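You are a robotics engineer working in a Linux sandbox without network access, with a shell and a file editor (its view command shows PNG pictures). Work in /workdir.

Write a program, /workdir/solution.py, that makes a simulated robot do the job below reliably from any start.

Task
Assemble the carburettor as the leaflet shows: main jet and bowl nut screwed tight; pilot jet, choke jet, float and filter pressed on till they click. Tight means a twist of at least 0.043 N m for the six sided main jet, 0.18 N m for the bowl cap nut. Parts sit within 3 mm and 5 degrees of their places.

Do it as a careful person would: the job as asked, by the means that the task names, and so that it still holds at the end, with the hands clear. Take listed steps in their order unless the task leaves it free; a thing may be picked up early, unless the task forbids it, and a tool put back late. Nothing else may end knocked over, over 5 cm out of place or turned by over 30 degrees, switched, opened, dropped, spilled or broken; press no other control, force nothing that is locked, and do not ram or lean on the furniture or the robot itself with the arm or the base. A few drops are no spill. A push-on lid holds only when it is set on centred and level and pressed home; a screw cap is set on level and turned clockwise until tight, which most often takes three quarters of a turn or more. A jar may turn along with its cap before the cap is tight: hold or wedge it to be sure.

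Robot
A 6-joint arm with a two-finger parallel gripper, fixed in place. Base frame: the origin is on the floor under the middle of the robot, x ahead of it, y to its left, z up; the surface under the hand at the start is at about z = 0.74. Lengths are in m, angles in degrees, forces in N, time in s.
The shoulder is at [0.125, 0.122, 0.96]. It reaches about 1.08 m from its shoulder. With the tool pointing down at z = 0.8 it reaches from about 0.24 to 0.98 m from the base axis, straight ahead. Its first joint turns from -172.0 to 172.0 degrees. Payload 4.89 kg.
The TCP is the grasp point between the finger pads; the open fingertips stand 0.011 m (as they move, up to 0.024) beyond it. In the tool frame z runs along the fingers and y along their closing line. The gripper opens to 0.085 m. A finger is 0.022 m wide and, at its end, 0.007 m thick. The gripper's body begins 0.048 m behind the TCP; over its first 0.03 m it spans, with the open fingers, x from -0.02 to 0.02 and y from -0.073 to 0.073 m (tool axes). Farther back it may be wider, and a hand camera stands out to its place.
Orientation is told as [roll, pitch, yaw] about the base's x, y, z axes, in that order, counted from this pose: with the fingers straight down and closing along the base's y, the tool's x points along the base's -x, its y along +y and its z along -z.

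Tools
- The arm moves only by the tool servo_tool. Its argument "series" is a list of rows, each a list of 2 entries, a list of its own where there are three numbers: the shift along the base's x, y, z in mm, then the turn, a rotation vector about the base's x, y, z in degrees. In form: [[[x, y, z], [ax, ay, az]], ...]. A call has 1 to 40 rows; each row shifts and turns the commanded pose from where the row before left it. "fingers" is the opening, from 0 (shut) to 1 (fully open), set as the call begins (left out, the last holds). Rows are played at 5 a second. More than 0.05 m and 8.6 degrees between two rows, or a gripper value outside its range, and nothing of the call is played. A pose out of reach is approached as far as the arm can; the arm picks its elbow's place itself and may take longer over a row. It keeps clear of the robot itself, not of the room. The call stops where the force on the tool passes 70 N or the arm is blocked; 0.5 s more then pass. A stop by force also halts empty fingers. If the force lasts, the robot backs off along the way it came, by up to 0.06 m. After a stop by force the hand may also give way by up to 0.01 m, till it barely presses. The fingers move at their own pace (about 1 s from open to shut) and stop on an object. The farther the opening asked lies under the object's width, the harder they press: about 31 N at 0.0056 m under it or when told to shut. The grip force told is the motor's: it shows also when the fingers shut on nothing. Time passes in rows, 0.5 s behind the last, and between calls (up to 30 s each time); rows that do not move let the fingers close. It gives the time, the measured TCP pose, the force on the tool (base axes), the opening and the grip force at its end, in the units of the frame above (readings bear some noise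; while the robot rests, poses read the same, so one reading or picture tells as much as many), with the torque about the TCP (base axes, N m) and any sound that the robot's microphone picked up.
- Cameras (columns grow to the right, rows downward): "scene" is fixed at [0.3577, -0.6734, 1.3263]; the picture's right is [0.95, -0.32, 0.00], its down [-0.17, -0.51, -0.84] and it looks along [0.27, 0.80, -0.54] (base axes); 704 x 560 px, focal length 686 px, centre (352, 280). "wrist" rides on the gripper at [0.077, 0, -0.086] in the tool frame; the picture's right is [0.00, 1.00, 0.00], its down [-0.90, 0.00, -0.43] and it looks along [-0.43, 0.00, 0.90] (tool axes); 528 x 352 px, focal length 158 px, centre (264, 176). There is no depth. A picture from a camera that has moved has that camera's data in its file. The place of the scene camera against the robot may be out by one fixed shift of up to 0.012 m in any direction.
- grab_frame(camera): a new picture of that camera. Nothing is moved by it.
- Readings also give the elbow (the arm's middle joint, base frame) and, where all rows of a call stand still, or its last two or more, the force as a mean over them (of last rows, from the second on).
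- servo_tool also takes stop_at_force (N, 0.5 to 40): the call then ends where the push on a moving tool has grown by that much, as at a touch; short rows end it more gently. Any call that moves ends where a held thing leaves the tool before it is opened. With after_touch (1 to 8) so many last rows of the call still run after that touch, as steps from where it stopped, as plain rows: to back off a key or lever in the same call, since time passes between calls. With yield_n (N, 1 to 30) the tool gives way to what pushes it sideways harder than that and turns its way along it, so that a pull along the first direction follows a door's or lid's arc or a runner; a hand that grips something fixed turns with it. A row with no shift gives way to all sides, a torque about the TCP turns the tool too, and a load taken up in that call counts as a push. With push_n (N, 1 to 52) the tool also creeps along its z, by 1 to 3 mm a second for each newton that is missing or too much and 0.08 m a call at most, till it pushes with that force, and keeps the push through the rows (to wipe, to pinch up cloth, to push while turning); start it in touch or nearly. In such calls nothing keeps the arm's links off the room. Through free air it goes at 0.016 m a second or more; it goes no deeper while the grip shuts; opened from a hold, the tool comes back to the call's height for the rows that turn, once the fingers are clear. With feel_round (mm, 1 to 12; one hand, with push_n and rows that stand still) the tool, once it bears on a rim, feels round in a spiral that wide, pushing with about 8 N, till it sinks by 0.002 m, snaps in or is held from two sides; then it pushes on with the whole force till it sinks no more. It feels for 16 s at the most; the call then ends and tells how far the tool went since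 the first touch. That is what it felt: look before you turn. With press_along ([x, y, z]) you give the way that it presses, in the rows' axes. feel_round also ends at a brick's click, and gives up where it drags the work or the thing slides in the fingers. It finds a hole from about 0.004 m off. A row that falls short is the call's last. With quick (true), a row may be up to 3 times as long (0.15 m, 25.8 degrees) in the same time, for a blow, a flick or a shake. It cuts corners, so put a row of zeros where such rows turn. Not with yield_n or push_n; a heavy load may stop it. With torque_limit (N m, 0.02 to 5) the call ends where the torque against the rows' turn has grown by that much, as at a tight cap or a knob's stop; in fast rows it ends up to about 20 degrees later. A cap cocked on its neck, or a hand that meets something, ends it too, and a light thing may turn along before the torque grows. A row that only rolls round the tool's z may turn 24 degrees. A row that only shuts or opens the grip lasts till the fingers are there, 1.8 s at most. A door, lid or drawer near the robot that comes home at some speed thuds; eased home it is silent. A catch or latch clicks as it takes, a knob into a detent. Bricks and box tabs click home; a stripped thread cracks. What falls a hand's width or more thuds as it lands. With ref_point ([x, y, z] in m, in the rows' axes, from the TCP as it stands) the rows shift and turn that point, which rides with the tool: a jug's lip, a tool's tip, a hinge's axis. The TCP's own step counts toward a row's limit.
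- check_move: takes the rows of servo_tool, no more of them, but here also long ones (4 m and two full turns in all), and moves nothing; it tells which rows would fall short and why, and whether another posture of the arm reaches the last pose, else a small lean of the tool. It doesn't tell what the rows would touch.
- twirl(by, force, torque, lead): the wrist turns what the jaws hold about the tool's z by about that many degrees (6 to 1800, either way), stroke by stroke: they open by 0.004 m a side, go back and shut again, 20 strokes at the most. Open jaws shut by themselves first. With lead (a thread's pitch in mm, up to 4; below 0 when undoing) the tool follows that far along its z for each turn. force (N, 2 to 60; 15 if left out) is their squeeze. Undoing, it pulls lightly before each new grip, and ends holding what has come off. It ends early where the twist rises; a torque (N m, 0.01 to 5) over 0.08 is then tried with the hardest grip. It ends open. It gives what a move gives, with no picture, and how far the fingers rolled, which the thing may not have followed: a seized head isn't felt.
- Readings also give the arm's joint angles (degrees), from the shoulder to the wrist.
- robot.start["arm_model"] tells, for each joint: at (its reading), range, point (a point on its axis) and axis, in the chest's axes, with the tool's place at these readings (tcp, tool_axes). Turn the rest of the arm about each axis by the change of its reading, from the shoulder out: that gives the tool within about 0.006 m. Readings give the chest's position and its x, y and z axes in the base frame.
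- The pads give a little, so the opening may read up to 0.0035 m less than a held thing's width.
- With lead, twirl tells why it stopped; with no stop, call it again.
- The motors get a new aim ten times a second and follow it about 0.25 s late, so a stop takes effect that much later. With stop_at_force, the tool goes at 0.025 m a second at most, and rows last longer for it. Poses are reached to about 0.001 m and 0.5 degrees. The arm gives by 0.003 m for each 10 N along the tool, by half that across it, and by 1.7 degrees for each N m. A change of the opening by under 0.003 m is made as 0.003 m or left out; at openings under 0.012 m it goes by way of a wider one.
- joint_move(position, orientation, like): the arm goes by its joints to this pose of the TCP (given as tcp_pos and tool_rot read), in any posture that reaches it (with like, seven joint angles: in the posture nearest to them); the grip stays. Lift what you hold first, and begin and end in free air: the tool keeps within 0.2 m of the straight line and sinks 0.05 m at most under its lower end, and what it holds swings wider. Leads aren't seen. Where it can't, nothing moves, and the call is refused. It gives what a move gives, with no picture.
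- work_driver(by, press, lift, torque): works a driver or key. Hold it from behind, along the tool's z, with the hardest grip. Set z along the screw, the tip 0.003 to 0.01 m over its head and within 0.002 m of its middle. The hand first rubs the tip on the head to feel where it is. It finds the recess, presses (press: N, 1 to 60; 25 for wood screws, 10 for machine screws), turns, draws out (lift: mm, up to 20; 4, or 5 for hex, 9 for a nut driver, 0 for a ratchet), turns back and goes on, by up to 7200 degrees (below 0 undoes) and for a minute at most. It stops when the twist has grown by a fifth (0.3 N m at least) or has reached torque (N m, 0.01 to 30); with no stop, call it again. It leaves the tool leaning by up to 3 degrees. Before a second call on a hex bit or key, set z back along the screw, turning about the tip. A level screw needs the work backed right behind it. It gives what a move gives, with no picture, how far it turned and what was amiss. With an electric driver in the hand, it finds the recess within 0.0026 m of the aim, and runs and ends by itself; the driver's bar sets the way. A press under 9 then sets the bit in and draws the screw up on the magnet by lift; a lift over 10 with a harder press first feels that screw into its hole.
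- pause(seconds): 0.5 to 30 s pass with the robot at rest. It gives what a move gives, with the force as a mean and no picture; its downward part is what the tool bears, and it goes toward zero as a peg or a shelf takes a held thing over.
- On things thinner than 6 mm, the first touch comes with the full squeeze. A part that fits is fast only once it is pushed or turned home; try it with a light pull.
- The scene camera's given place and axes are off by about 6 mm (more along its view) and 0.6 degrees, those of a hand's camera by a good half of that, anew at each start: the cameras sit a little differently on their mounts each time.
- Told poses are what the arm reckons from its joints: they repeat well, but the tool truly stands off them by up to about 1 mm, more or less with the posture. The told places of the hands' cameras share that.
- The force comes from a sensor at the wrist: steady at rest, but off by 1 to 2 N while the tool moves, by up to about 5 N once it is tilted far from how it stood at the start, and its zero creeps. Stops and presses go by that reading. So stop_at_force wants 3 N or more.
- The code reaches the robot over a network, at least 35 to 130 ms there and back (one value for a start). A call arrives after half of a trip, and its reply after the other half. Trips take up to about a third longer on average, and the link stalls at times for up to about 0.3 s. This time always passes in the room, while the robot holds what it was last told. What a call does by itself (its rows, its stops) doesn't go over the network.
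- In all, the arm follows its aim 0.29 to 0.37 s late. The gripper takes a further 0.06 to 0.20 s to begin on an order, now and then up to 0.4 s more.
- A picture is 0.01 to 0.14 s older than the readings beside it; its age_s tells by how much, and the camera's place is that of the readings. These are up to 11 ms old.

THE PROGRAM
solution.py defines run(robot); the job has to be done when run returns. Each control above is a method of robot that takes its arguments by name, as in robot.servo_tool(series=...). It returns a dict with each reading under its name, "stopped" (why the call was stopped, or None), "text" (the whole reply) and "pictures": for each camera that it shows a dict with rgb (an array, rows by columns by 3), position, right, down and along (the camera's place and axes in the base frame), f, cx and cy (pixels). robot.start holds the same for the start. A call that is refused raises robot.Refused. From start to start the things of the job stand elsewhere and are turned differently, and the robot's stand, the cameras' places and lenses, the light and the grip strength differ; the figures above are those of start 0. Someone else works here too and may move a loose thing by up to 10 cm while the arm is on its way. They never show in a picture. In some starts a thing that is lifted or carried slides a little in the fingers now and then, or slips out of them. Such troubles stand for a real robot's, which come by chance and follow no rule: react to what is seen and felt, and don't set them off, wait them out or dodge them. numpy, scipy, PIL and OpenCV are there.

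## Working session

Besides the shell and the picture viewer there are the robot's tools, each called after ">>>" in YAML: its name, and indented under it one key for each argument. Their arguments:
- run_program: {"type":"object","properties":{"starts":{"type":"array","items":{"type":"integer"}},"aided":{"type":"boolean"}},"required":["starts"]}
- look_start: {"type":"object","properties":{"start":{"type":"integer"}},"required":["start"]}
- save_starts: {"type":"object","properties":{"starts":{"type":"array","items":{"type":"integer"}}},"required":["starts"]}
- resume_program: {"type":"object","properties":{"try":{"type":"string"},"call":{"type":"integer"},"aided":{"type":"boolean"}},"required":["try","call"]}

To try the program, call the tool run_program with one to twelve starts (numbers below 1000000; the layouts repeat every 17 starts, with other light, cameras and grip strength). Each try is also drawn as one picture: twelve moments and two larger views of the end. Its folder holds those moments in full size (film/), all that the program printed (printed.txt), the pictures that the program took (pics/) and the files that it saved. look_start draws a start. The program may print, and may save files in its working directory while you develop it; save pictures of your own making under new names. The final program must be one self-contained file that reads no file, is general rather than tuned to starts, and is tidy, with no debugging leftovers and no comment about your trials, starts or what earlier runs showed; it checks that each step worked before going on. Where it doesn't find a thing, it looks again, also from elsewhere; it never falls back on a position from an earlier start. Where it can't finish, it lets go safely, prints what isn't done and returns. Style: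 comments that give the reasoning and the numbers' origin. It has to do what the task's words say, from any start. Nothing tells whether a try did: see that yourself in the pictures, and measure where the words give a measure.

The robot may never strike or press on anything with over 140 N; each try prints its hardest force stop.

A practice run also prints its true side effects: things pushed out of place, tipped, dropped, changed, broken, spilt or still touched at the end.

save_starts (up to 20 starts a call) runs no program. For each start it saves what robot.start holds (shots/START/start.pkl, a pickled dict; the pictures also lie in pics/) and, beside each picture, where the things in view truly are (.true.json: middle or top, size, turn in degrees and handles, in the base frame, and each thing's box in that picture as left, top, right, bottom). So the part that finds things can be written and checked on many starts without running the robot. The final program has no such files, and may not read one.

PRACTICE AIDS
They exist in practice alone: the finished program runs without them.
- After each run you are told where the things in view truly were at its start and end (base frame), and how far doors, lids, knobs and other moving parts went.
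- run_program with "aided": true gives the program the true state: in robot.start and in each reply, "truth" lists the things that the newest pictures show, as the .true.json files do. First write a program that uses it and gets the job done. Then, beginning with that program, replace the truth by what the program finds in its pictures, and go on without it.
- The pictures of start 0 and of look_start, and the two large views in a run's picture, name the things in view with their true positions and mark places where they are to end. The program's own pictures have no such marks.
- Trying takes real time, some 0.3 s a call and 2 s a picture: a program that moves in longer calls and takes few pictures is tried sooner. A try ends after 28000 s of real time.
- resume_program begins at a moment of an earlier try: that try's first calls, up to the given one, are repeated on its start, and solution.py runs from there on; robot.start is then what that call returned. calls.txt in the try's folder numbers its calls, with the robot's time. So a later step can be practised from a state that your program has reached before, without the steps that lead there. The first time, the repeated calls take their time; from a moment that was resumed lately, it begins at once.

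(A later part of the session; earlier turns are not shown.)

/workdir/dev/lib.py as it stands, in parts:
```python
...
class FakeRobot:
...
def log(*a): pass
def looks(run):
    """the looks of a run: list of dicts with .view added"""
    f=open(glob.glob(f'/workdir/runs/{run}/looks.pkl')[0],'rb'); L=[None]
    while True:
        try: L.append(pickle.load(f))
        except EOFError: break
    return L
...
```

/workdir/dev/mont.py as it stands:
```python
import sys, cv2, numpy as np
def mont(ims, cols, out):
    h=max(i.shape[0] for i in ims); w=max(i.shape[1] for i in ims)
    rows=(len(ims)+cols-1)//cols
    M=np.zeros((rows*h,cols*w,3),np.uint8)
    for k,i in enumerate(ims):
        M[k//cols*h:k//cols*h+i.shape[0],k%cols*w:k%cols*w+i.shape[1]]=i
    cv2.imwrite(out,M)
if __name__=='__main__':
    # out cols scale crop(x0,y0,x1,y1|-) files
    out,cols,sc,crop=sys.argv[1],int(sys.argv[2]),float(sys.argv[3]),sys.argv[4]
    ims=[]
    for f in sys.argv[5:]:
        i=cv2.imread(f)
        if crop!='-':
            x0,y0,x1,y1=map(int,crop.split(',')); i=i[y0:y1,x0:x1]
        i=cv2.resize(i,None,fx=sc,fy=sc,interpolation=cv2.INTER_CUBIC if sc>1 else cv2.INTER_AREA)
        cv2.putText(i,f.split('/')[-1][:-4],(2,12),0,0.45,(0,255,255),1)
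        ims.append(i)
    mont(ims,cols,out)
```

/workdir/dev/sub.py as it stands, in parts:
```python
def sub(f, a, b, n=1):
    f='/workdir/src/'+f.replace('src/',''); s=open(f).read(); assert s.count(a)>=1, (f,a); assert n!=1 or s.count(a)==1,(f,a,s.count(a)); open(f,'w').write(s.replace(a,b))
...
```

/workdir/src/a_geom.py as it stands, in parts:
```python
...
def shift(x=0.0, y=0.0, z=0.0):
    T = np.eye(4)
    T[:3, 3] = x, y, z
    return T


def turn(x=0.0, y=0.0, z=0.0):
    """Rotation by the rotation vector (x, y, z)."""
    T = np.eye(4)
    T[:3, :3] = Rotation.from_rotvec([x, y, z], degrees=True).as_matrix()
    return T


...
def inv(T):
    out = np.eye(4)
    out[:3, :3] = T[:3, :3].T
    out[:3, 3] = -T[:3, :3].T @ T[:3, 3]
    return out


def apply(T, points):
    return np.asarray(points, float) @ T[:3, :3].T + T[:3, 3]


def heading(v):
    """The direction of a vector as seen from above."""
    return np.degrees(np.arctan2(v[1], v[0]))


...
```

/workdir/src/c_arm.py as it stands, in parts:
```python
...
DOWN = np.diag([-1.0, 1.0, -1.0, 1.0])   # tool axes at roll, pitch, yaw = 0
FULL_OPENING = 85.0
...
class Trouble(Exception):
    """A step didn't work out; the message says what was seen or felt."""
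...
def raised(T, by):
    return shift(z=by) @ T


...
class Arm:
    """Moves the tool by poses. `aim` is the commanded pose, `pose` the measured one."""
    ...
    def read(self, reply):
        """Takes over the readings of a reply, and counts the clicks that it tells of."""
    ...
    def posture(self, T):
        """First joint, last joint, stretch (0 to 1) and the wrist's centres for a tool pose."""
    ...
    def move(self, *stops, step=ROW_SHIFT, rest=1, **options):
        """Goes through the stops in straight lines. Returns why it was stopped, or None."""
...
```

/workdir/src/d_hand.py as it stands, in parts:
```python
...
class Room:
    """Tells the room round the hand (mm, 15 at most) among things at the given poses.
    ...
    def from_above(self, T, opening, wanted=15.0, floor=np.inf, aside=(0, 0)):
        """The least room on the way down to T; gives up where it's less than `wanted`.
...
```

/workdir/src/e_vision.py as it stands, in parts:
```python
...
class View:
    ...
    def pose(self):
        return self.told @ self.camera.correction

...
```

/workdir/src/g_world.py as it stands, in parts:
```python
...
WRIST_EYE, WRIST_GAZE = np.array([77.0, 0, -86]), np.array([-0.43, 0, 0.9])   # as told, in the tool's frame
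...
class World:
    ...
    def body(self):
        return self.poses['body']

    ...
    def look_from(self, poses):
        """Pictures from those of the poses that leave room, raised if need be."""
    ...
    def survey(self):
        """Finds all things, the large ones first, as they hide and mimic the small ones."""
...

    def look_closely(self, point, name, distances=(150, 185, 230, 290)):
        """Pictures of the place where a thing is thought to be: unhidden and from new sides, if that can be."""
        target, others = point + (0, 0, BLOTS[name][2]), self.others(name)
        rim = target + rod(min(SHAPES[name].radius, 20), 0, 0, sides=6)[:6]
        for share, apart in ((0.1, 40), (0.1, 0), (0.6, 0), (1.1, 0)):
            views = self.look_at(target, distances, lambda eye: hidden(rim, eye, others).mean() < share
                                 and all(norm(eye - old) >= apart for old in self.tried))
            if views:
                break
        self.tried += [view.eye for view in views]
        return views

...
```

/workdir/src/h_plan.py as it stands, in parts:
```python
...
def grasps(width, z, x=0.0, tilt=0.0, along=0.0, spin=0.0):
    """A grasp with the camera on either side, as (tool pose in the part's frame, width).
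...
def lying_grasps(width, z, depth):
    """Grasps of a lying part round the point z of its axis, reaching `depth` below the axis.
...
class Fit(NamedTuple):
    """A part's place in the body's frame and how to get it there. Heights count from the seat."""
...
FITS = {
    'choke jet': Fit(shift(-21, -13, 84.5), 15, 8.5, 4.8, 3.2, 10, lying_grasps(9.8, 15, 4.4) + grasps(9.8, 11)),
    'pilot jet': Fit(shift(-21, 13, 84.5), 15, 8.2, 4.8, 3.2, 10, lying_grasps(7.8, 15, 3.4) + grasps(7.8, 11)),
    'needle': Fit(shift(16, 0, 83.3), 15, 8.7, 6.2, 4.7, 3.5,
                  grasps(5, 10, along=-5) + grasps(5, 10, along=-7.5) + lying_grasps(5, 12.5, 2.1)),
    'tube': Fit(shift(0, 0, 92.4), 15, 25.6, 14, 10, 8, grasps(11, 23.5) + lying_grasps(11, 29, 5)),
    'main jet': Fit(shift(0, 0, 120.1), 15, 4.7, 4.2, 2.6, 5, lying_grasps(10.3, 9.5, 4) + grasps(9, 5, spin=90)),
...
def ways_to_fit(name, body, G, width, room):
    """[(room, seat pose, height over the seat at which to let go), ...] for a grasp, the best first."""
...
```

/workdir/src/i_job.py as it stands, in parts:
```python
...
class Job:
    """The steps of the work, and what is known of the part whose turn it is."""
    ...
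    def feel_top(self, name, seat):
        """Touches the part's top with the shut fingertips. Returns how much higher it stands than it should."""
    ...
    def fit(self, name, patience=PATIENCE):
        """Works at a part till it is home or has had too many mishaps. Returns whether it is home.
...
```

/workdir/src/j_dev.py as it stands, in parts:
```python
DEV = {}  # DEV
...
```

```bash
cd /workdir && sed -n 40,80p dev/lib.py; sed -n 1,350p src/e_vision.py
```

```text
    for tr in d.get('truth',[]):
        for t in (tr['things'] if isinstance(tr,dict) else tr or []): th[t['name']]=t
    return V,d['B'],{NAMES.get(k,k):t for k,t in th.items()}
def calibrated(i):
    V,B,th=survey(i); B,c=pickle.load(open('/workdir/dev/cal.pkl','rb'))[i]; V['cal'][0].camera.correction=c
    return V,B,th
def tpose(th,n):
    t=th[n]; c=np.array(t['centre'])*1000
    return shift(c[0],c[1],t['foot_top_z'][0]*1000)@turn(z=t['yaw'])
def log(*a): pass
def looks(run):
    """the looks of a run: list of dicts with .view added"""
    f=open(glob.glob(f'/workdir/runs/{run}/looks.pkl')[0],'rb'); L=[None]
    while True:
        try: L.append(pickle.load(f))
        except EOFError: break
    return L
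def view_of(d,corr=None):
    p=dict(d['pic']); p['rgb']=cv2.imdecode(p['rgb'],cv2.IMREAD_COLOR); c=Camera(); c.correction=d['corr'] if corr is None else corr
    return View(p,c,d['hand'])
def oth(d,*w): return [(SHAPES[n],T) for n,T in d['poses'].items() if n not in w]
def tile(ims,cols,w,h,f='../v/a.png'):
    rows=-(-len(ims)//cols); out=np.zeros((rows*h,cols*w,3),np.uint8)
    for k,im in enumerate(ims):
        im=im[:h,:w]; out[k//cols*h:k//cols*h+im.shape[0],k%cols*w:k%cols*w+im.shape[1]]=im
    cv2.imwrite(f,out)


# ---------------------------------------------------------------------------
# Pictures.
# ---------------------------------------------------------------------------

BENCH_COLOUR = np.array([0.785, 1, 1.245])   # red, green and blue, in the light in which the colours part best


def ramp(x, a, b):
    """0 at a, 1 at b, and even between them."""
    return np.clip((x - a) / (b - a), 0, 1)


def colour_maps(rgb):
    """For each colour name, how much each pixel looks like it (0 to 1).

    Hues are taken as ratios, so that shadows don't count. Grey, black and white are
    told from the blue bench by its own colour nearby, which lamps wash out in places.
    Each ramp spans the gap between one material's colour and the next, in dim to glaring light.
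    """
    r, g, b = cv2.GaussianBlur(rgb.astype(np.float32), (0, 0), 0.6).transpose(2, 0, 1)
    total = r + g + b + 20
    warm, green = (r - b) / total, (g - (r + b) / 2) / total
    bench = ramp(warm, -0.055, -0.085) * ramp(np.abs(green), 0.05, 0.035) * ramp(total, 80, 140)
    # Grey metal in the shade is bluish too, but half as much as the bench, by ratio and by difference.
    if (bench > 0.5).any():
        bench *= np.maximum(*(ramp(x / np.median(x[bench > 0.5]), 0.5, 0.7) for x in (warm, r - b)))

    def on_bench(values):
        """Their mean over the bench round each pixel."""
        sums = np.dstack([values * bench, bench])
        small = cv2.resize(sums, None, fx=0.25, fy=0.25, interpolation=cv2.INTER_AREA)
        small = cv2.GaussianBlur(small, (0, 0), 2.5) + 0.02 * small.mean((0, 1)) + 1e-6
        return cv2.resize(small[..., 0] / small[..., 1], rgb.shape[1::-1])

    other = ramp(warm / np.minimum(on_bench(warm), -0.07), 0.75, 0.45)
    light = total / on_bench(total)
    hue = np.degrees(np.arctan2(green + 0.003, warm + 0.04))
    plain = ramp(np.hypot(warm + 0.02, 1.5 * green), 0.11, 0.07)
    yellow = ramp(warm, -0.01, 0.06) * ramp(hue, 2, 7) * ramp(hue, 65, 45)
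    brown = ramp(warm, 0.0, 0.06) * ramp(hue, -17, -12) * ramp(hue, 7, 2)
    glare = ramp(np.minimum(r, b), 215, 245)
    # Under a lamp the red channel clips first, which turns orange into pale yellow.
    clipped = ramp(r, 215, 240) * ramp(warm, 0.0, 0.06) * ramp(hue, -20, -14) * ramp(hue, 30, 22)
    # Polished steel mirrors what it lies on, so it often shows only as a streak darker or lighter than that.
    streak = ramp(np.abs(np.log(total / (3.1 * cv2.medianBlur((total / 3.1).astype(np.uint8), 15)))), 0.06, 0.2)
    return {'bench': 1 - other,
            'blue': ramp(warm, -0.075, -0.105),             # surely bench: the floor is bluish in the shade
            'red': ramp(warm, 0.02, 0.1) * ramp(hue, -11, -16),
            'pink': ramp((r - g) / total, -0.025, 0.025),   # a red speck, blurred into the bench
            'orange': np.maximum(ramp(warm, 0.03, 0.13) * ramp(hue, -20, -14) * ramp(hue, 8, 3)
                                 * ramp(light, 0.7, 1.0), clipped),
            'wood': brown * ramp(light, 1.4, 1.1),
            'pine': np.maximum(ramp(warm, 0.05, 0.12) * ramp(hue, -6, -1) * ramp(light, 0.8, 1.1),
                               ramp(r, 215, 240) * ramp(warm, -0.02, 0.02) * ramp(hue, -6, -1)),
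            'brass': np.maximum(yellow, 0.7 * glare),
            'cream': np.maximum(yellow * ramp(light, 0.5, 0.9), glare),
            'green': ramp(green, 0.03, 0.08) * ramp(hue, 45, 65),
            'grey': other * plain * ramp(light, 0.25, 0.45),
            'steel': np.maximum(other * plain * ramp(cv2.GaussianBlur(other, (0, 0), 6), 0.95, 0.8),
                                streak * np.maximum(1 - other, plain)),
            'white': other * plain * ramp(light, 0.8, 1.1),
            'black': np.maximum(other * plain * ramp(light, 1.0, 0.7), ramp(light, 0.45, 0.3))}


def fill(canvas, pixels, value):
    """Paints the convex hull of these pixels."""
    hull = cv2.convexHull(np.round(np.clip(pixels, -1e4, 1e4) * 16).astype(np.int32))
    cv2.fillConvexPoly(canvas, hull, value, shift=4)


class Camera:
    """What is learnt of a camera: how it truly sits against its told place, and what undoes its colour cast."""

    def __init__(self):
        self.correction, self.gains = np.eye(4), np.ones(3)

    def balance(self, view, body):
        """Sets the gains so that the bench round the body has its own colour. Medians pass over what lies on it."""
        points = apply(body, np.vstack([rod(r, 0, 0, sides=60) for r in (90, 120, 150)]))
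        seen = np.array([view.lookup(channel, points) for channel in view.rgb.transpose(2, 0, 1)])
        seen = seen[:, seen.min(0) > 0]
        if seen.size:
            self.gains = np.clip(BENCH_COLOUR / np.median(seen / seen[1], axis=1), 0.8, 1.25)


class View:
    """One picture. `hand` is (tool pose, opening) for the wrist camera, whose view the fingers cut."""

    def __init__(self, picture, camera, hand=None):
        self.camera, self.hand = camera, hand
        self.told = shift(*np.array(picture['position']) * 1000)
        axes = np.column_stack([picture['right'], picture['down'], picture['along']])
        self.told[:3, :3] = Rotation.from_matrix(axes).as_matrix()
        self.f, self.centre = picture['f'], np.array([picture['cx'], picture['cy']]) - 0.5
        self.rgb = np.asarray(picture['rgb'])
        self.size = np.array(self.rgb.shape[1::-1])
        self.open = np.ones(self.rgb.shape[:2], np.uint8)
        if hand:
            tool, opening = hand
            for limits in hand_boxes(opening)[:8]:
                corners = apply(inv(self.pose) @ tool, box(*limits[:6]))
                corners[:, 2] = np.maximum(corners[:, 2], 5)
                fill(self.open, self.pixels(corners), 0)

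    @cached_property
    def colours(self):
        # Near the top of its range a channel clips whatever the cast, so the gains fade out there.
        balanced = self.rgb * (1 + (self.camera.gains - 1) * ramp(self.rgb, 235.0, 150.0))
        return {name: (m * 255).astype(np.uint8) for name, m in colour_maps(balanced).items()}

    @property
    def pose(self):
        return self.told @ self.camera.correction

    @property
    def eye(self):
        return self.pose[:3, 3]

    def pixels(self, local):
        return self.centre + self.f * local[..., :2] / local[..., 2:]

    def lookup(self, image, points):
        """The image's values where the points show; 0 outside the picture and behind the fingers."""
        local = apply(inv(self.pose), points)
        uv = self.pixels(local).round()
        inside = (local[:, 2] > 20) & (uv >= 0).all(1) & (uv < self.size).all(1)
        u, v = (uv * inside[:, None]).astype(int).T
        return image[v, u] * inside * self.open[v, u]

    def grain(self, point):
        """Millimetres a pixel at this point."""
        ray = point - self.eye
        return np.maximum(ray @ self.pose[:3, 2], 0.4 * norm(ray)) ** 1.5 / norm(ray) ** 0.5 / self.f

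    def sees(self, point):
        return bool(self.lookup(self.open, point[None])[0])


def hidden(points, eye, others):
    """Which points are hidden from the eye by one of the other things, [(shape, pose), ...]."""
    out = np.zeros(len(points), bool)
    middle = points.mean(0)
    reach = norm(points - middle).max()
    for shape, pose in others:
        centre = apply(pose, shape.middle)
        along = np.clip((centre - middle) @ (eye - middle) / norm(eye - middle) ** 2, 0, 1)
        if norm(middle + along * (eye - middle) - centre) < reach + shape.radius:
            out |= shape.hides(apply(inv(pose), points), apply(inv(pose), eye))
    return out


def unclaimed(view, colour, others, on_boards=True):
    """The pixels where none of the other things could be taken for this colour, or hides it."""
    clear, tops = np.ones((2, *view.open.shape), np.uint8)
    for shape, pose in others:
        local = apply(inv(view.pose) @ pose, shape.corners)
        local[:, 2] = np.maximum(local[:, 2], 5)
        pixels = view.pixels(local)
        for (own, corners), span in zip(shape.solids, shape.spans):
            # A part still shows where it lies on the red plate or a board. Their shaded sides look grey.
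            if own != colour and own in ('red', 'wood') and np.ptp(corners, axis=0)[:2].min() > 30:
                if colour in ('steel', 'grey', 'black'):
                    fill(tops, pixels[span], 0)
                    fill(tops, pixels[span][corners[:, 2] == corners[:, 2].max()], int(on_boards))
            elif own != 'wood' or colour not in ('red', 'orange'):
                fill(clear, pixels[span], 0)
    return cv2.erode(clear * tops, np.ones((5, 5)))


class Patch:
    """The piece of a picture round a thing, redrawn as if the camera looked straight at it."""

    HALF = 30   # pixels; the thing's radius takes 22 of them

    def __init__(self, view, shape, pose, slide=0.0, others=()):
        self.shape, self.eye = shape, view.eye
        self.middle = apply(pose, shape.middle)
        ahead = (self.middle - self.eye) / norm(self.middle - self.eye)
        right = np.cross(view.pose[:3, 1], ahead)
        right /= norm(right)
        self.axes = np.column_stack([right, np.cross(ahead, right), ahead])
        scale = (shape.radius + 1) / 22
        self.f = norm(self.middle - self.eye) / scale
        self.slide = int(slide / scale)
        half = self.HALF + self.slide
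        grid = np.dstack([*np.mgrid[-half:half + 1, -half:half + 1][::-1], np.full((2 * half + 1,) * 2, self.f)])
        rays = grid @ self.axes.T
        local = rays @ view.pose[:3, :3]
        local[..., 2] = np.maximum(local[..., 2], 1e-3)
        uv = view.pixels(local).astype(np.float32)
        self.open = cv2.remap(view.open, uv, None, cv2.INTER_NEAREST).astype(np.float32)
        # Only what stands higher than the thing can hide it.
        top = apply(pose, shape.corners)[:, 2].max()
        taller = [(s, p) for s, p in others if apply(p, s.corners)[:, 2].max() > top + 1]
        if taller and top < self.eye[2] - 20:
            few = cv2.resize(rays, (24, 24)).reshape(-1, 3)
            points = self.eye + few * (top - self.eye[2]) / np.minimum(few[:, 2:], -0.05 * self.f)
            shown = ~hidden(points, self.eye, taller).reshape(24, 24)
            self.open *= cv2.resize(shown.astype(np.float32), self.open.shape) > 0.8
        self.colours = sorted({colour for colour, _ in shape.solids})
        self.maps = [(cv2.remap(view.colours[c], uv, None, cv2.INTER_LINEAR) / np.float32(255) - 0.5) * self.open
                     for c in self.colours]
        # The rim that has to be of another colour lies just outside the picture's blur.
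        blur = view.grain(self.middle) / scale
        self.inner, self.outer = (cv2.getStructuringElement(cv2.MORPH_ELLIPSE, (2 * int(r) + 1,) * 2)
                                  for r in (min(0.7 * blur + 0.5, 4), min(max(2 * blur + 1.5, 3), 7)))

    def match(self, pose):
        """Slides the thing's outline over the patch.

        Returns the best fit (1 = right colours inside and none of them round it), the share
        of the thing that shows, and the pose moved to there.
        """
        labels = np.zeros((2 * self.HALF + 1,) * 2, np.uint8)
        T = inv(pose)
        eye = apply(T, self.eye)
        local = (apply(pose, self.shape.corners) - self.eye) @ self.axes
        uv = self.HALF + self.f * local[:, :2] / np.maximum(local[:, 2:], 1)
        for k in self.shape.back_to_front(eye):
            fill(labels, uv[self.shape.spans[k]], 1 + self.colours.index(self.shape.solids[k][0]))
        body = (labels > 0).astype(np.uint8)
        outside = 1 - cv2.dilate(body, self.inner)
        score, weights = 0.0, 0.0
        for k, colour_map in enumerate(self.maps):
            inside = (labels == k + 1).astype(np.uint8)
            rim = cv2.dilate(inside, self.outer) * outside
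            weight = np.sqrt(inside.sum())
            if weight:
                mask = inside / inside.sum() - rim / rim.sum() if rim.any() else 2 * inside / inside.sum()
                score = score + weight * cv2.matchTemplate(colour_map, mask.astype(np.float32), cv2.TM_CCORR)
                weights += weight
        if not weights:
            return 0.0, 0.0, pose
        v, u = np.unravel_index(score.argmax(), score.shape)
        around = cv2.dilate(body, self.outer)
        shown = (self.open[v:v + len(body), u:u + len(body)] * around).sum() / around.sum()
        ray = self.axes @ (u - self.slide, v - self.slide, self.f)
        moved = self.eye + ray * (self.middle[2] - self.eye[2]) / min(ray[2], -1e-3) - self.middle
        return score[v, u] / weights / max(shown, 0.5), shown, shift(*moved * (self.slide > 0)) @ pose


def find_edges(rgb, pixels, normals, density, reach):
    """For each pixel: how far along its normal the picture's edge lies, and a weight for that.

    The whole outline is first slid, by up to `reach` pixels, to where it meets the most edges;
    each pixel then takes the edge nearest to there, which keeps it off neighbouring edges.
    """
    image = cv2.GaussianBlur(rgb.astype(np.float32), (0, 0), 0.5)
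    steps = np.arange(-reach - 3, reach + 3.01, 0.5)
    profile = 0
    for sideways in (-0.7, 0, 0.7):
        start = pixels + sideways * normals[:, ::-1] * (1, -1)
        at = (start[:, None] + steps[:, None] * normals[:, None]).astype(np.float32)
        profile = profile + cv2.remap(image, at, None, cv2.INTER_CUBIC, borderMode=cv2.BORDER_REPLICATE) / 3
    slope = norm(profile[:, 2:] - profile[:, :-2])
    a, b, c = slope[:, :-2], slope[:, 1:-1], slope[:, 2:]
    steps, each = steps[2:-2], np.arange(len(pixels))
    slides = np.mgrid[-reach:reach + 0.1:0.5, -reach:reach + 0.1:0.5].reshape(2, -1).T
    slides = slides[norm(slides) <= reach]
    met = np.sqrt(b)[each, np.round(2 * (slides @ normals.T - steps[0])).astype(int)] @ density
    common = normals @ slides[(met * (1 - 0.05 * (norm(slides) / max(reach, 1)) ** 2)).argmax()]
    width = 0.8 + 0.15 * reach
    merit = (b >= a) * (b > c) * np.sqrt(b) * np.exp(-0.5 * ((steps - common[:, None]) / width) ** 2)
    best = each, merit.argmax(1)
    a, b, c = a[best], b[best], c[best]
    offset = steps[best[1]] + np.clip(0.25 * (a - c) / np.minimum(a - 2 * b + c, -1e-6), -0.5, 0.5)
    return offset, density * ramp(b, 4, 20) * (merit[best] > 0.1) / (1 + ((offset - common) / (width - 0.45)) ** 2)


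def edge_errors(view, camera_pose, shape, pose, reach, others):
    """Edge points of the thing, the picture's offsets from them (px), their weights and gradients."""
    eye = camera_pose[:3, 3]
    index = shape.seen_edges(apply(inv(pose), eye))
    points = apply(pose, shape.points[index])
    keep = view.lookup(cv2.erode(view.open, np.ones((5, 5)), borderValue=0), points) > 0
    if keep.any():
        keep[keep] = ~hidden(points[keep], eye, others)
    if keep.sum() < 6:
        return None
    index, points = index[keep], points[keep]
    local = apply(inv(camera_pose), points)
    uv = view.pixels(local)
    run = view.pixels(local + 0.1 * shape.tangents[index] @ (inv(camera_pose) @ pose)[:3, :3].T) - uv
    normals = run[:, ::-1] * (1, -1) / np.maximum(norm(run), 1e-6)[:, None]
    # Samples that crowd into one pixel tell no more than one does.
    density = np.minimum(norm(run) * 10 * shape.spacing, 1)
    offset, weight = find_edges(view.rgb, uv, normals, density, reach)
    gradient = np.c_[normals, -(normals * local[:, :2]).sum(1) / local[:, 2]] * view.f / local[:, 2:]
    return points, local, offset, weight, gradient, density


def likeness(views, shape, pose, others=()):
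    """How well the pictures show the thing at this pose, from 0 to 1: by its colours, and by
    the share of its edges that are where they should be. Near and whole views count most.
    None where no view shows it."""
    total = weights = 0.0
    for view in views:
        found = edge_errors(view, view.pose, shape, pose, 0, others)
        if found is not None:
            colours, shown, _ = Patch(view, shape, pose, others=others).match(pose)
            weight = max(shown - 0.3, 0) / view.grain(apply(pose, shape.middle)) ** 2
            # Edges alone fit any clutter, and colours alone any blot: so both count about alike.
            score = 0.55 * colours + 0.45 * found[3].sum() / found[5].sum()
            # Down on the bench, any dark corner of another thing would pass for the needle.
            if shape is SHAPES['needle'] and pose[2, 3] < TABLE + 60:
                near = [(s, p) for s, p in others if norm(apply(p, s.middle) - pose[:3, 3]) < s.radius + 60]
                trust = 0.4 + 0.6 * view.lookup(unclaimed(view, 'steel', near), found[0]).mean()
                score, weight = score * trust, weight * trust ** 2
            total += weight * score
            weights += weight
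    return total / weights if weights > 0 else None


def refine(views, shape, pose, freedom, reaches=(2, 1, 0, 0), others=(), calibrate=False):
    """Moves the thing till its edges lie on those of the pictures (Gauss-Newton).

    `freedom` tells how far it may be off along and about the base's axes, in mm and degrees, and
    `reaches` how many pixels away each round looks for the edges. Each view may be off by 0.3 mm, as
    the arm's told poses are. With `calibrate`, the place of the views' camera on its mount is fitted
    too: that is told to be off by some 4 mm and 0.4 degrees.
    """
    spread = np.r_[freedom, np.repeat([4.0, 0.5], 3) if calibrate else np.zeros(6),
                   np.tile(np.repeat([0.3, 0.05], 3), len(views))]
    stiffness = 1 / np.maximum(spread, 1e-4) ** 2
    moved = np.zeros(len(spread))
    for reach in reaches:
        A, b = np.diag(stiffness), -stiffness * moved
        middle = apply(pose, shape.middle)
        for k, view in enumerate(views):
            own = slice(12 + 6 * k, 18 + 6 * k)
            camera_pose = view.pose @ twist(moved[own])
            found = edge_errors(view, camera_pose, shape, pose, reach, others)
            if found is None:
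                continue
            points, local, offset, weight, gradient, _ = found
            push = gradient @ camera_pose[:3, :3].T
            J = np.zeros((len(points), len(spread)))
            J[:, :6] = np.c_[push, np.radians(np.cross(points - middle, push))]
            J[:, 6:12] = J[:, own] = -np.c_[gradient, np.radians(np.cross(local, gradient))]
            weight = weight / 0.5 ** 2   # an edge is placed to half a pixel
            A += J.T @ (J * weight[:, None])
            b += J.T @ (offset * weight)
        step = np.linalg.solve(A, b)
        moved += step
        pose = shift(*middle + step[:3]) @ turn(*step[3:6]) @ shift(*-middle) @ pose
        if calibrate:
            views[0].camera.correction = views[0].camera.correction @ twist(step[6:12])
    return pose
```

```bash
cd /workdir && cp -r src v/src_ctx10_start && cat > /tmp/e1.py <<'E'
exec(open('/workdir/dev/sub.py').read())
sub('src/h_plan.py',"""    'needle': Fit(shift(16, 0, 83.3), 15, 8.7, 6.2, 4.7, 3.5,
                  grasps(5, 10, along=-5) + grasps(5, 10, along=-7.5) + lying_grasps(5, 12.5, 2.1)),
""","""    # The fingers' backs meet the forks before the needle is down: least so with the hand leant toward the tower.
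    'needle': Fit(shift(16, 0, 83.3), 15, 8.7, 6.2, 3.2, 3.5, grasps(5, 10.5, 0, 16, 8.5) + lying_grasps(5, 12.5, 2.1)),
""")
sub('src/g_world.py',"""    def look_closely(self, point""","""    def look_down(self, target):
        \"\"\"A picture from straight above a point of the body. The fingers hang beside the body, so it's a close one.\"\"\"
        room, (swing, roll) = self.room(), self.arm.posture(self.arm.aim)[:2]
        for height, r in product((65, 90, 120), sorted(range(-150, 151, 30), key=lambda r: abs(r - roll))):
            T = shift(*target + (0, 0, height)) @ turn(z=swing - r) @ DOWN @ shift(*-WRIST_EYE)
            if room.from_above(T, FULL_OPENING, 10) >= 10:
                return self.look_from([T])[0]
        raise Trouble('there is no room to look at it')

    def look_closely(self, point""")
E
python3 /tmp/e1.py && cat > dev/n4.py <<'E'


def _assemble(job):  # DEV
    arm, w = job.arm, job.world  # DEV
    rng = np.random.default_rng(int(abs(arm.pose[0, 3] * 1000 + arm.pose[1, 3] * 77)))  # DEV
    w.survey()  # DEV
    if not job.fit('needle'): return  # DEV
    seat = w.poses['needle']  # DEV
    for k in range(5):  # DEV
        w.look_down(apply(seat, np.array([0, 0, 15.5])))  # DEV
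        log('DOWN', k, inv(w.body) @ arm.pose, w.told('needle'))  # DEV
        if k == 4: break  # DEV
        a = rng.uniform(0, 360) if k % 2 == 0 else a + 180  # DEV
        job.feel_top('needle', seat)  # DEV
        arm.move(raised(arm.aim, -1), rest=2); p = arm.pose; f = arm.force  # DEV
        arm.move(shift(*turn(z=a)[:3, 0] * (3, 2)[k % 2]) @ arm.aim, step=1, rest=2)  # DEV
        log('DRAG', a, (arm.pose - p)[:3, 3], f, arm.force)  # DEV
        arm.move(raised(arm.aim, 4), raised(arm.aim, 25), step=10)  # DEV
Job.assemble = _assemble  # DEV
E
./build.sh src/[a-j]_*.py dev/n4.py; cat > dev/t85.py <<'E'
exec(open('/workdir/dev/lib.py').read())
L=looks('063_start167'); d=L[27]; arm=Arm(FakeRobot(167%17)); P={k:v for k,v in d['poses'].items() if k!='needle'}
room=Room(arm,d['bench'][0],P); B=P['body']
for k,(G,w) in enumerate(FITS['needle'].grasps):
    print(k,[(round(float(r),1),round(heading((inv(B)@S)[:3,0])),h) for r,S,h in ways_to_fit('needle',B,G,w,room)[:4]])
E
python3 dev/t85.py
```

```text
0 [(-0.6, 180, 3.2), (-1.8, -165, 3.2), (-2.1, 180, 1.6), (-2.6, -165, 1.6)]
1 [(-0.1, 180, 3.2), (-1.2, 165, 3.2), (-1.4, -165, 3.2), (-1.6, 180, 1.6)]
2 [(-3.1, -60, 0), (-3.2, -60, 1.6), (-3.3, 60, 0), (-3.3, -60, 3.2)]
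3 [(-3.5, 60, 0), (-3.6, 60, 1.6), (-3.7, -60, 0), (-3.7, 60, 3.2)]
4 [(-3.1, -60, 0), (-3.2, -60, 1.6), (-3.3, -60, 3.2), (-3.3, 60, 0)]
5 [(-3.5, 60, 0), (-3.6, 60, 1.6), (-3.7, 60, 3.2), (-3.7, -60, 0)]
6 [(-3.2, -60, 1.6), (-3.3, -60, 3.2), (-3.3, 60, 1.6), (-3.4, 60, 3.2)]
7 [(-3.6, 60, 1.6), (-3.7, 60, 3.2), (-4.0, 60, 0), (-4.6, 180, 0)]
8 [(-3.2, -60, 0), (-3.2, -60, 1.6), (-3.3, -60, 3.2), (-3.3, 60, 0)]
9 [(-3.5, 60, 0), (-3.6, 60, 1.6), (-3.7, 60, 3.2), (-3.7, -60, 0)]
10 [(-3.3, -60, 3.2), (-3.4, 60, 3.2), (-3.4, 60, 1.6), (-3.5, -60, 1.6)]
11 [(-3.8, 60, 3.2), (-3.8, 60, 1.6), (-4.7, 60, 0), (-5.7, 75, 0)]
```

>>> run_program:
  starts: [187,188,189,190,191,192]
  aided: true

```text
start 187: the program ran to its end; ended at 287 s after 141 calls; force stops 0; side effects: none; picture: runs/071_start187/film.png
truly, at the start (base frame, m): float needle middle [0.62, -0.171, 0.748], turned 69.0 degrees; bowl gasket middle [0.638, -0.254, 0.755], turned -113.0 degrees; drilled float bowl middle [0.547, -0.055, 0.756], turned 2.0 degrees; fibre washer middle [0.637, 0.098, 0.758], turned -92.0 degrees; pilot jet middle [0.654, -0.159, 0.744], turned -40.0 degrees; choke jet middle [0.608, -0.018, 0.745], turned -142.0 degrees; six sided main jet middle [0.716, 0.134, 0.744], turned -11.0 degrees; twin float middle [0.74, 0.241, 0.749], turned 53.0 degrees; bowl cap nut middle [0.725, -0.173, 0.751], turned -139.0 degrees; fuel filter middle [0.623, -0.069, 0.751], turned -137.0 degrees; ribbed board middle [0.638, -0.254, 0.747], turned -113.0 degrees
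truly, at the end (base frame, m): float needle middle [0.716, -0.039, 0.832], turned -167.0 degrees; emulsion tube middle [0.758, -0.099, 0.756], turned -44.0 degrees; bowl gasket middle [0.638, -0.254, 0.755], turned -113.0 degrees; drilled float bowl middle [0.547, -0.055, 0.756], turned 2.0 degrees; fibre washer middle [0.637, 0.098, 0.758], turned -92.0 degrees; pilot jet middle [0.549, -0.213, 0.744], turned 48.0 degrees; choke jet middle [0.608, -0.018, 0.745], turned -142.0 degrees; six sided main jet middle [0.716, 0.134, 0.744], turned -11.0 degrees; twin float middle [0.74, 0.241, 0.749], turned 53.0 degrees; bowl cap nut middle [0.725, -0.173, 0.751], turned -139.0 degrees; fuel filter middle [0.623, -0.069, 0.751], turned -137.0 degrees; carburettor leaflet middle [0.904, 0.051, 0.873], turned -91.0 degrees; ribbed board middle [0.638, -0.254, 0.747], turned -113.0 degrees; peg block middle [0.74, -0.31, 0.748], turned -90.0 degrees; jet block middle [0.614, 0.144, 0.748], turned -92.0 degrees; fifteen amp fuse middle [0.707, -0.44, 0.759], turned -90.0 degrees
needle: it slipped out of the fingers
Not fitted: choke jet, pilot jet, tube, main jet, float, gasket, bowl, washer, nut, filter

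start 188: the program ran to its end; ended at 196 s after 98 calls; force stops 0; side effects: none; picture: runs/071_start188/film.png
truly, at the start (base frame, m): emulsion tube middle [0.833, 0.175, 0.756], turned 50.0 degrees; bowl gasket middle [0.668, -0.132, 0.755], turned -79.0 degrees; drilled float bowl middle [0.767, -0.065, 0.756], turned -55.0 degrees; fibre washer middle [0.653, 0.259, 0.758], turned -73.0 degrees; pilot jet middle [0.824, 0.082, 0.744], turned 16.0 degrees; choke jet middle [0.637, 0.052, 0.745], turned 177.0 degrees; six sided main jet middle [0.831, 0.002, 0.744], turned 63.0 degrees; twin float middle [0.537, 0.122, 0.749], turned 82.0 degrees; bowl cap nut middle [0.564, -0.031, 0.751], turned 45.0 degrees; fuel filter middle [0.555, -0.199, 0.751], turned -131.0 degrees; ten amp fuse middle [0.653, -0.34, 0.759], turned -90.0 degrees; thirty amp fuse middle [0.653, -0.37, 0.759], turned -90.0 degrees; ten amp fuse middle [0.653, -0.4, 0.759], turned -90.0 degrees; slotted block middle [0.68, -0.385, 0.748], turned -90.0 degrees; fifteen amp fuse middle [0.707, -0.34, 0.759], turned -90.0 degrees; twenty amp fuse middle [0.707, -0.37, 0.759], turned -90.0 degrees
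truly, at the end (base frame, m): float needle middle [0.716, 0.061, 0.832], turned 134.0 degrees; emulsion tube middle [0.833, 0.175, 0.756], turned 50.0 degrees; bowl gasket middle [0.668, -0.132, 0.755], turned -79.0 degrees; drilled float bowl middle [0.767, -0.065, 0.756], turned -55.0 degrees; fibre washer middle [0.653, 0.259, 0.758], turned -73.0 degrees; pilot jet middle [0.824, 0.082, 0.744], turned 16.0 degrees; choke jet middle [0.637, 0.052, 0.745], turned 177.0 degrees; six sided main jet middle [0.831, 0.002, 0.744], turned 63.0 degrees; twin float middle [0.537, 0.122, 0.749], turned 82.0 degrees; bowl cap nut middle [0.564, -0.031, 0.751], turned 45.0 degrees; fuel filter middle [0.555, -0.199, 0.751], turned -131.0 degrees; carburettor leaflet middle [0.967, 0.148, 0.873], turned -92.0 degrees; ribbed board middle [0.668, -0.132, 0.747], turned -79.0 degrees; peg block middle [0.74, -0.21, 0.748], turned -90.0 degrees; jet block middle [0.616, 0.295, 0.748], turned -73.0 degrees; fifteen amp fuse middle [0.707, -0.34, 0.759], turned -90.0 degrees
Not fitted: choke jet, pilot jet, tube, main jet, float, gasket, bowl, washer, nut, filter

start 189: the program ran to its end; ended at 193 s after 99 calls; force stops 0; side effects: none; picture: runs/071_start189/film.png
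truly, at the start (base frame, m): emulsion tube middle [0.799, 0.244, 0.756], turned 70.0 degrees; bowl gasket middle [0.736, -0.092, 0.755], turned -104.0 degrees; drilled float bowl middle [0.572, -0.117, 0.756], turned -155.0 degrees; fibre washer middle [0.677, 0.214, 0.758], turned -99.0 degrees; pilot jet middle [0.855, 0.047, 0.744], turned 98.0 degrees; choke jet middle [0.662, 0.147, 0.745], turned -87.0 degrees; six sided main jet middle [0.658, -0.031, 0.744], turned -72.0 degrees; twin float middle [0.772, 0.373, 0.749], turned 65.0 degrees; bowl cap nut middle [0.646, 0.102, 0.751], turned 28.0 degrees; fuel filter middle [0.834, -0.054, 0.751], turned 135.0 degrees; jet block middle [0.659, 0.262, 0.748], turned -99.0 degrees
truly, at the end (base frame, m): float needle middle [0.766, 0.06, 0.832], turned 18.0 degrees; emulsion tube middle [0.799, 0.244, 0.756], turned 70.0 degrees; bowl gasket middle [0.736, -0.092, 0.755], turned -104.0 degrees; drilled float bowl middle [0.572, -0.117, 0.756], turned -155.0 degrees; fibre washer middle [0.677, 0.214, 0.758], turned -99.0 degrees; pilot jet middle [0.855, 0.047, 0.744], turned 98.0 degrees; choke jet middle [0.662, 0.147, 0.745], turned -87.0 degrees; six sided main jet middle [0.658, -0.031, 0.744], turned -72.0 degrees; twin float middle [0.772, 0.373, 0.749], turned 65.0 degrees; bowl cap nut middle [0.646, 0.102, 0.751], turned 28.0 degrees; fuel filter middle [0.834, -0.054, 0.751], turned 135.0 degrees; carburettor leaflet middle [1.021, 0.082, 0.873], turned -76.0 degrees; ribbed board middle [0.736, -0.092, 0.747], turned -104.0 degrees; peg block middle [0.79, -0.21, 0.748], turned -90.0 degrees; jet block middle [0.659, 0.262, 0.748], turned -99.0 degrees
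Not fitted: choke jet, pilot jet, tube, main jet, float, gasket, bowl, washer, nut, filter

start 190: the program ran to its end; ended at 232 s after 115 calls; force stops 0; side effects: none; picture: runs/071_start190/film.png
truly, at the start (base frame, m): emulsion tube middle [0.789, -0.114, 0.756], turned -12.0 degrees; bowl gasket middle [0.55, -0.119, 0.755], turned -101.0 degrees; drilled float bowl middle [0.758, -0.212, 0.756], turned -109.0 degrees; fibre washer middle [0.66, 0.069, 0.758], turned -95.0 degrees; pilot jet middle [0.778, 0.138, 0.744], turned 49.0 degrees; choke jet middle [0.753, 0.062, 0.745], turned 164.0 degrees; six sided main jet middle [0.81, -0.067, 0.744], turned 180.0 degrees; twin float middle [0.533, 0.072, 0.749], turned 100.0 degrees; bowl cap nut middle [0.595, -0.33, 0.751], turned 46.0 degrees; fuel filter middle [0.639, -0.298, 0.751], turned 171.0 degrees; ribbed board middle [0.55, -0.119, 0.747], turned -101.0 degrees; jet block middle [0.64, 0.116, 0.748], turned -95.0 degrees; peg block middle [0.687, -0.312, 0.748], turned -110.0 degrees
truly, at the end (base frame, m): float needle middle [0.716, -0.039, 0.832], turned -49.0 degrees; emulsion tube middle [0.789, -0.114, 0.756], turned -12.0 degrees; bowl gasket middle [0.55, -0.119, 0.755], turned -101.0 degrees; drilled float bowl middle [0.758, -0.212, 0.756], turned -109.0 degrees; fibre washer middle [0.66, 0.069, 0.758], turned -95.0 degrees; pilot jet middle [0.778, 0.138, 0.744], turned 49.0 degrees; choke jet middle [0.753, 0.062, 0.745], turned 164.0 degrees; six sided main jet middle [0.81, -0.067, 0.744], turned 180.0 degrees; twin float middle [0.533, 0.072, 0.749], turned 100.0 degrees; bowl cap nut middle [0.595, -0.33, 0.751], turned 46.0 degrees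; fuel filter middle [0.639, -0.298, 0.751], turned 171.0 degrees; carburettor leaflet middle [0.947, -0.122, 0.873], turned -91.0 degrees; jet block middle [0.64, 0.116, 0.748], turned -95.0 degrees; ribbed board middle [0.55, -0.119, 0.747], turned -101.0 degrees; peg block middle [0.687, -0.312, 0.748], turned -110.0 degrees; fifteen amp fuse middle [0.707, -0.44, 0.759], turned -90.0 degrees
Not fitted: choke jet, pilot jet, tube, main jet, float, gasket, bowl, washer, nut, filter

start 191: the program ran to its end; ended at 213 s after 103 calls; force stops 0; side effects: none; picture: runs/071_start191/film.png
truly, at the start (base frame, m): emulsion tube middle [0.471, 0.149, 0.756], turned -100.0 degrees; bowl gasket middle [0.557, -0.123, 0.755], turned -62.0 degrees; drilled float bowl middle [0.663, -0.09, 0.756], turned 77.0 degrees; fibre washer middle [0.642, 0.173, 0.758], turned -91.0 degrees; pilot jet middle [0.755, 0.311, 0.744], turned -99.0 degrees; choke jet middle [0.555, 0.099, 0.745], turned 41.0 degrees; six sided main jet middle [0.603, 0.319, 0.744], turned -116.0 degrees; twin float middle [0.717, 0.211, 0.749], turned -35.0 degrees; bowl cap nut middle [0.834, -0.172, 0.751], turned 145.0 degrees; fuel filter middle [0.522, -0.192, 0.751], turned 0.0 degrees; jet block middle [0.618, 0.219, 0.748], turned -91.0 degrees; carburettor leaflet middle [0.923, 0.113, 0.873], turned -92.0 degrees; ribbed board middle [0.557, -0.123, 0.747], turned -62.0 degrees
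truly, at the end (base frame, m): float needle middle [0.666, 0.06, 0.832], turned 101.0 degrees; emulsion tube middle [0.471, 0.149, 0.756], turned -100.0 degrees; bowl gasket middle [0.557, -0.123, 0.755], turned -62.0 degrees; drilled float bowl middle [0.663, -0.09, 0.756], turned 77.0 degrees; fibre washer middle [0.642, 0.173, 0.758], turned -91.0 degrees; pilot jet middle [0.755, 0.311, 0.744], turned -99.0 degrees; choke jet middle [0.555, 0.099, 0.745], turned 41.0 degrees; six sided main jet middle [0.603, 0.319, 0.744], turned -116.0 degrees; twin float middle [0.717, 0.211, 0.749], turned -35.0 degrees; bowl cap nut middle [0.834, -0.172, 0.751], turned 145.0 degrees; fuel filter middle [0.522, -0.192, 0.751], turned 0.0 degrees; carburettor leaflet middle [0.923, 0.113, 0.873], turned -92.0 degrees; jet block middle [0.618, 0.219, 0.748], turned -91.0 degrees; ribbed board middle [0.557, -0.123, 0.747], turned -62.0 degrees; peg block middle [0.69, -0.21, 0.748], turned -90.0 degrees; fifteen amp fuse middle [0.657, -0.34, 0.759], turned -90.0 degrees
Not fitted: choke jet, pilot jet, tube, main jet, float, gasket, bowl, washer, nut, filter

start 192: the program ran to its end; ended at 195 s after 99 calls; force stops 0; side effects: none; picture: runs/071_start192/film.png
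truly, at the start (base frame, m): float needle middle [0.641, -0.176, 0.748], turned -97.0 degrees; emulsion tube middle [0.729, 0.017, 0.756], turned 70.0 degrees; bowl gasket middle [0.541, -0.14, 0.755], turned -99.0 degrees; drilled float bowl middle [0.73, -0.211, 0.756], turned 101.0 degrees; fibre washer middle [0.608, 0.151, 0.758], turned -84.0 degrees; pilot jet middle [0.496, 0.044, 0.744], turned 86.0 degrees; choke jet middle [0.527, 0.017, 0.745], turned -107.0 degrees; six sided main jet middle [0.571, 0.269, 0.744], turned -148.0 degrees; twin float middle [0.753, 0.198, 0.749], turned -84.0 degrees; bowl cap nut middle [0.5, -0.279, 0.751], turned 23.0 degrees; fuel filter middle [0.621, -0.299, 0.751], turned 125.0 degrees; jet block middle [0.578, 0.193, 0.748], turned -84.0 degrees
truly, at the end (base frame, m): float needle middle [0.666, -0.039, 0.832], turned -73.0 degrees; emulsion tube middle [0.729, 0.017, 0.756], turned 70.0 degrees; bowl gasket middle [0.541, -0.14, 0.755], turned -99.0 degrees; drilled float bowl middle [0.73, -0.211, 0.756], turned 101.0 degrees; fibre washer middle [0.608, 0.151, 0.758], turned -84.0 degrees; pilot jet middle [0.496, 0.044, 0.744], turned 86.0 degrees; choke jet middle [0.527, 0.017, 0.745], turned -107.0 degrees; six sided main jet middle [0.571, 0.269, 0.744], turned -148.0 degrees; twin float middle [0.753, 0.198, 0.749], turned -84.0 degrees; bowl cap nut middle [0.5, -0.279, 0.751], turned 23.0 degrees; fuel filter middle [0.621, -0.299, 0.751], turned 125.0 degrees; carburettor leaflet middle [0.919, 0.007, 0.873], turned -87.0 degrees; ribbed board middle [0.541, -0.14, 0.747], turned -99.0 degrees; jet block middle [0.578, 0.193, 0.748], turned -84.0 degrees; peg block middle [0.673, -0.341,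 0.748], turned -86.0 degrees; fifteen amp fuse middle [0.657, -0.44, 0.759], turned -90.0 degrees
Not fitted: choke jet, pilot jet, tube, main jet, float, gasket, bowl, washer, nut, filter
```

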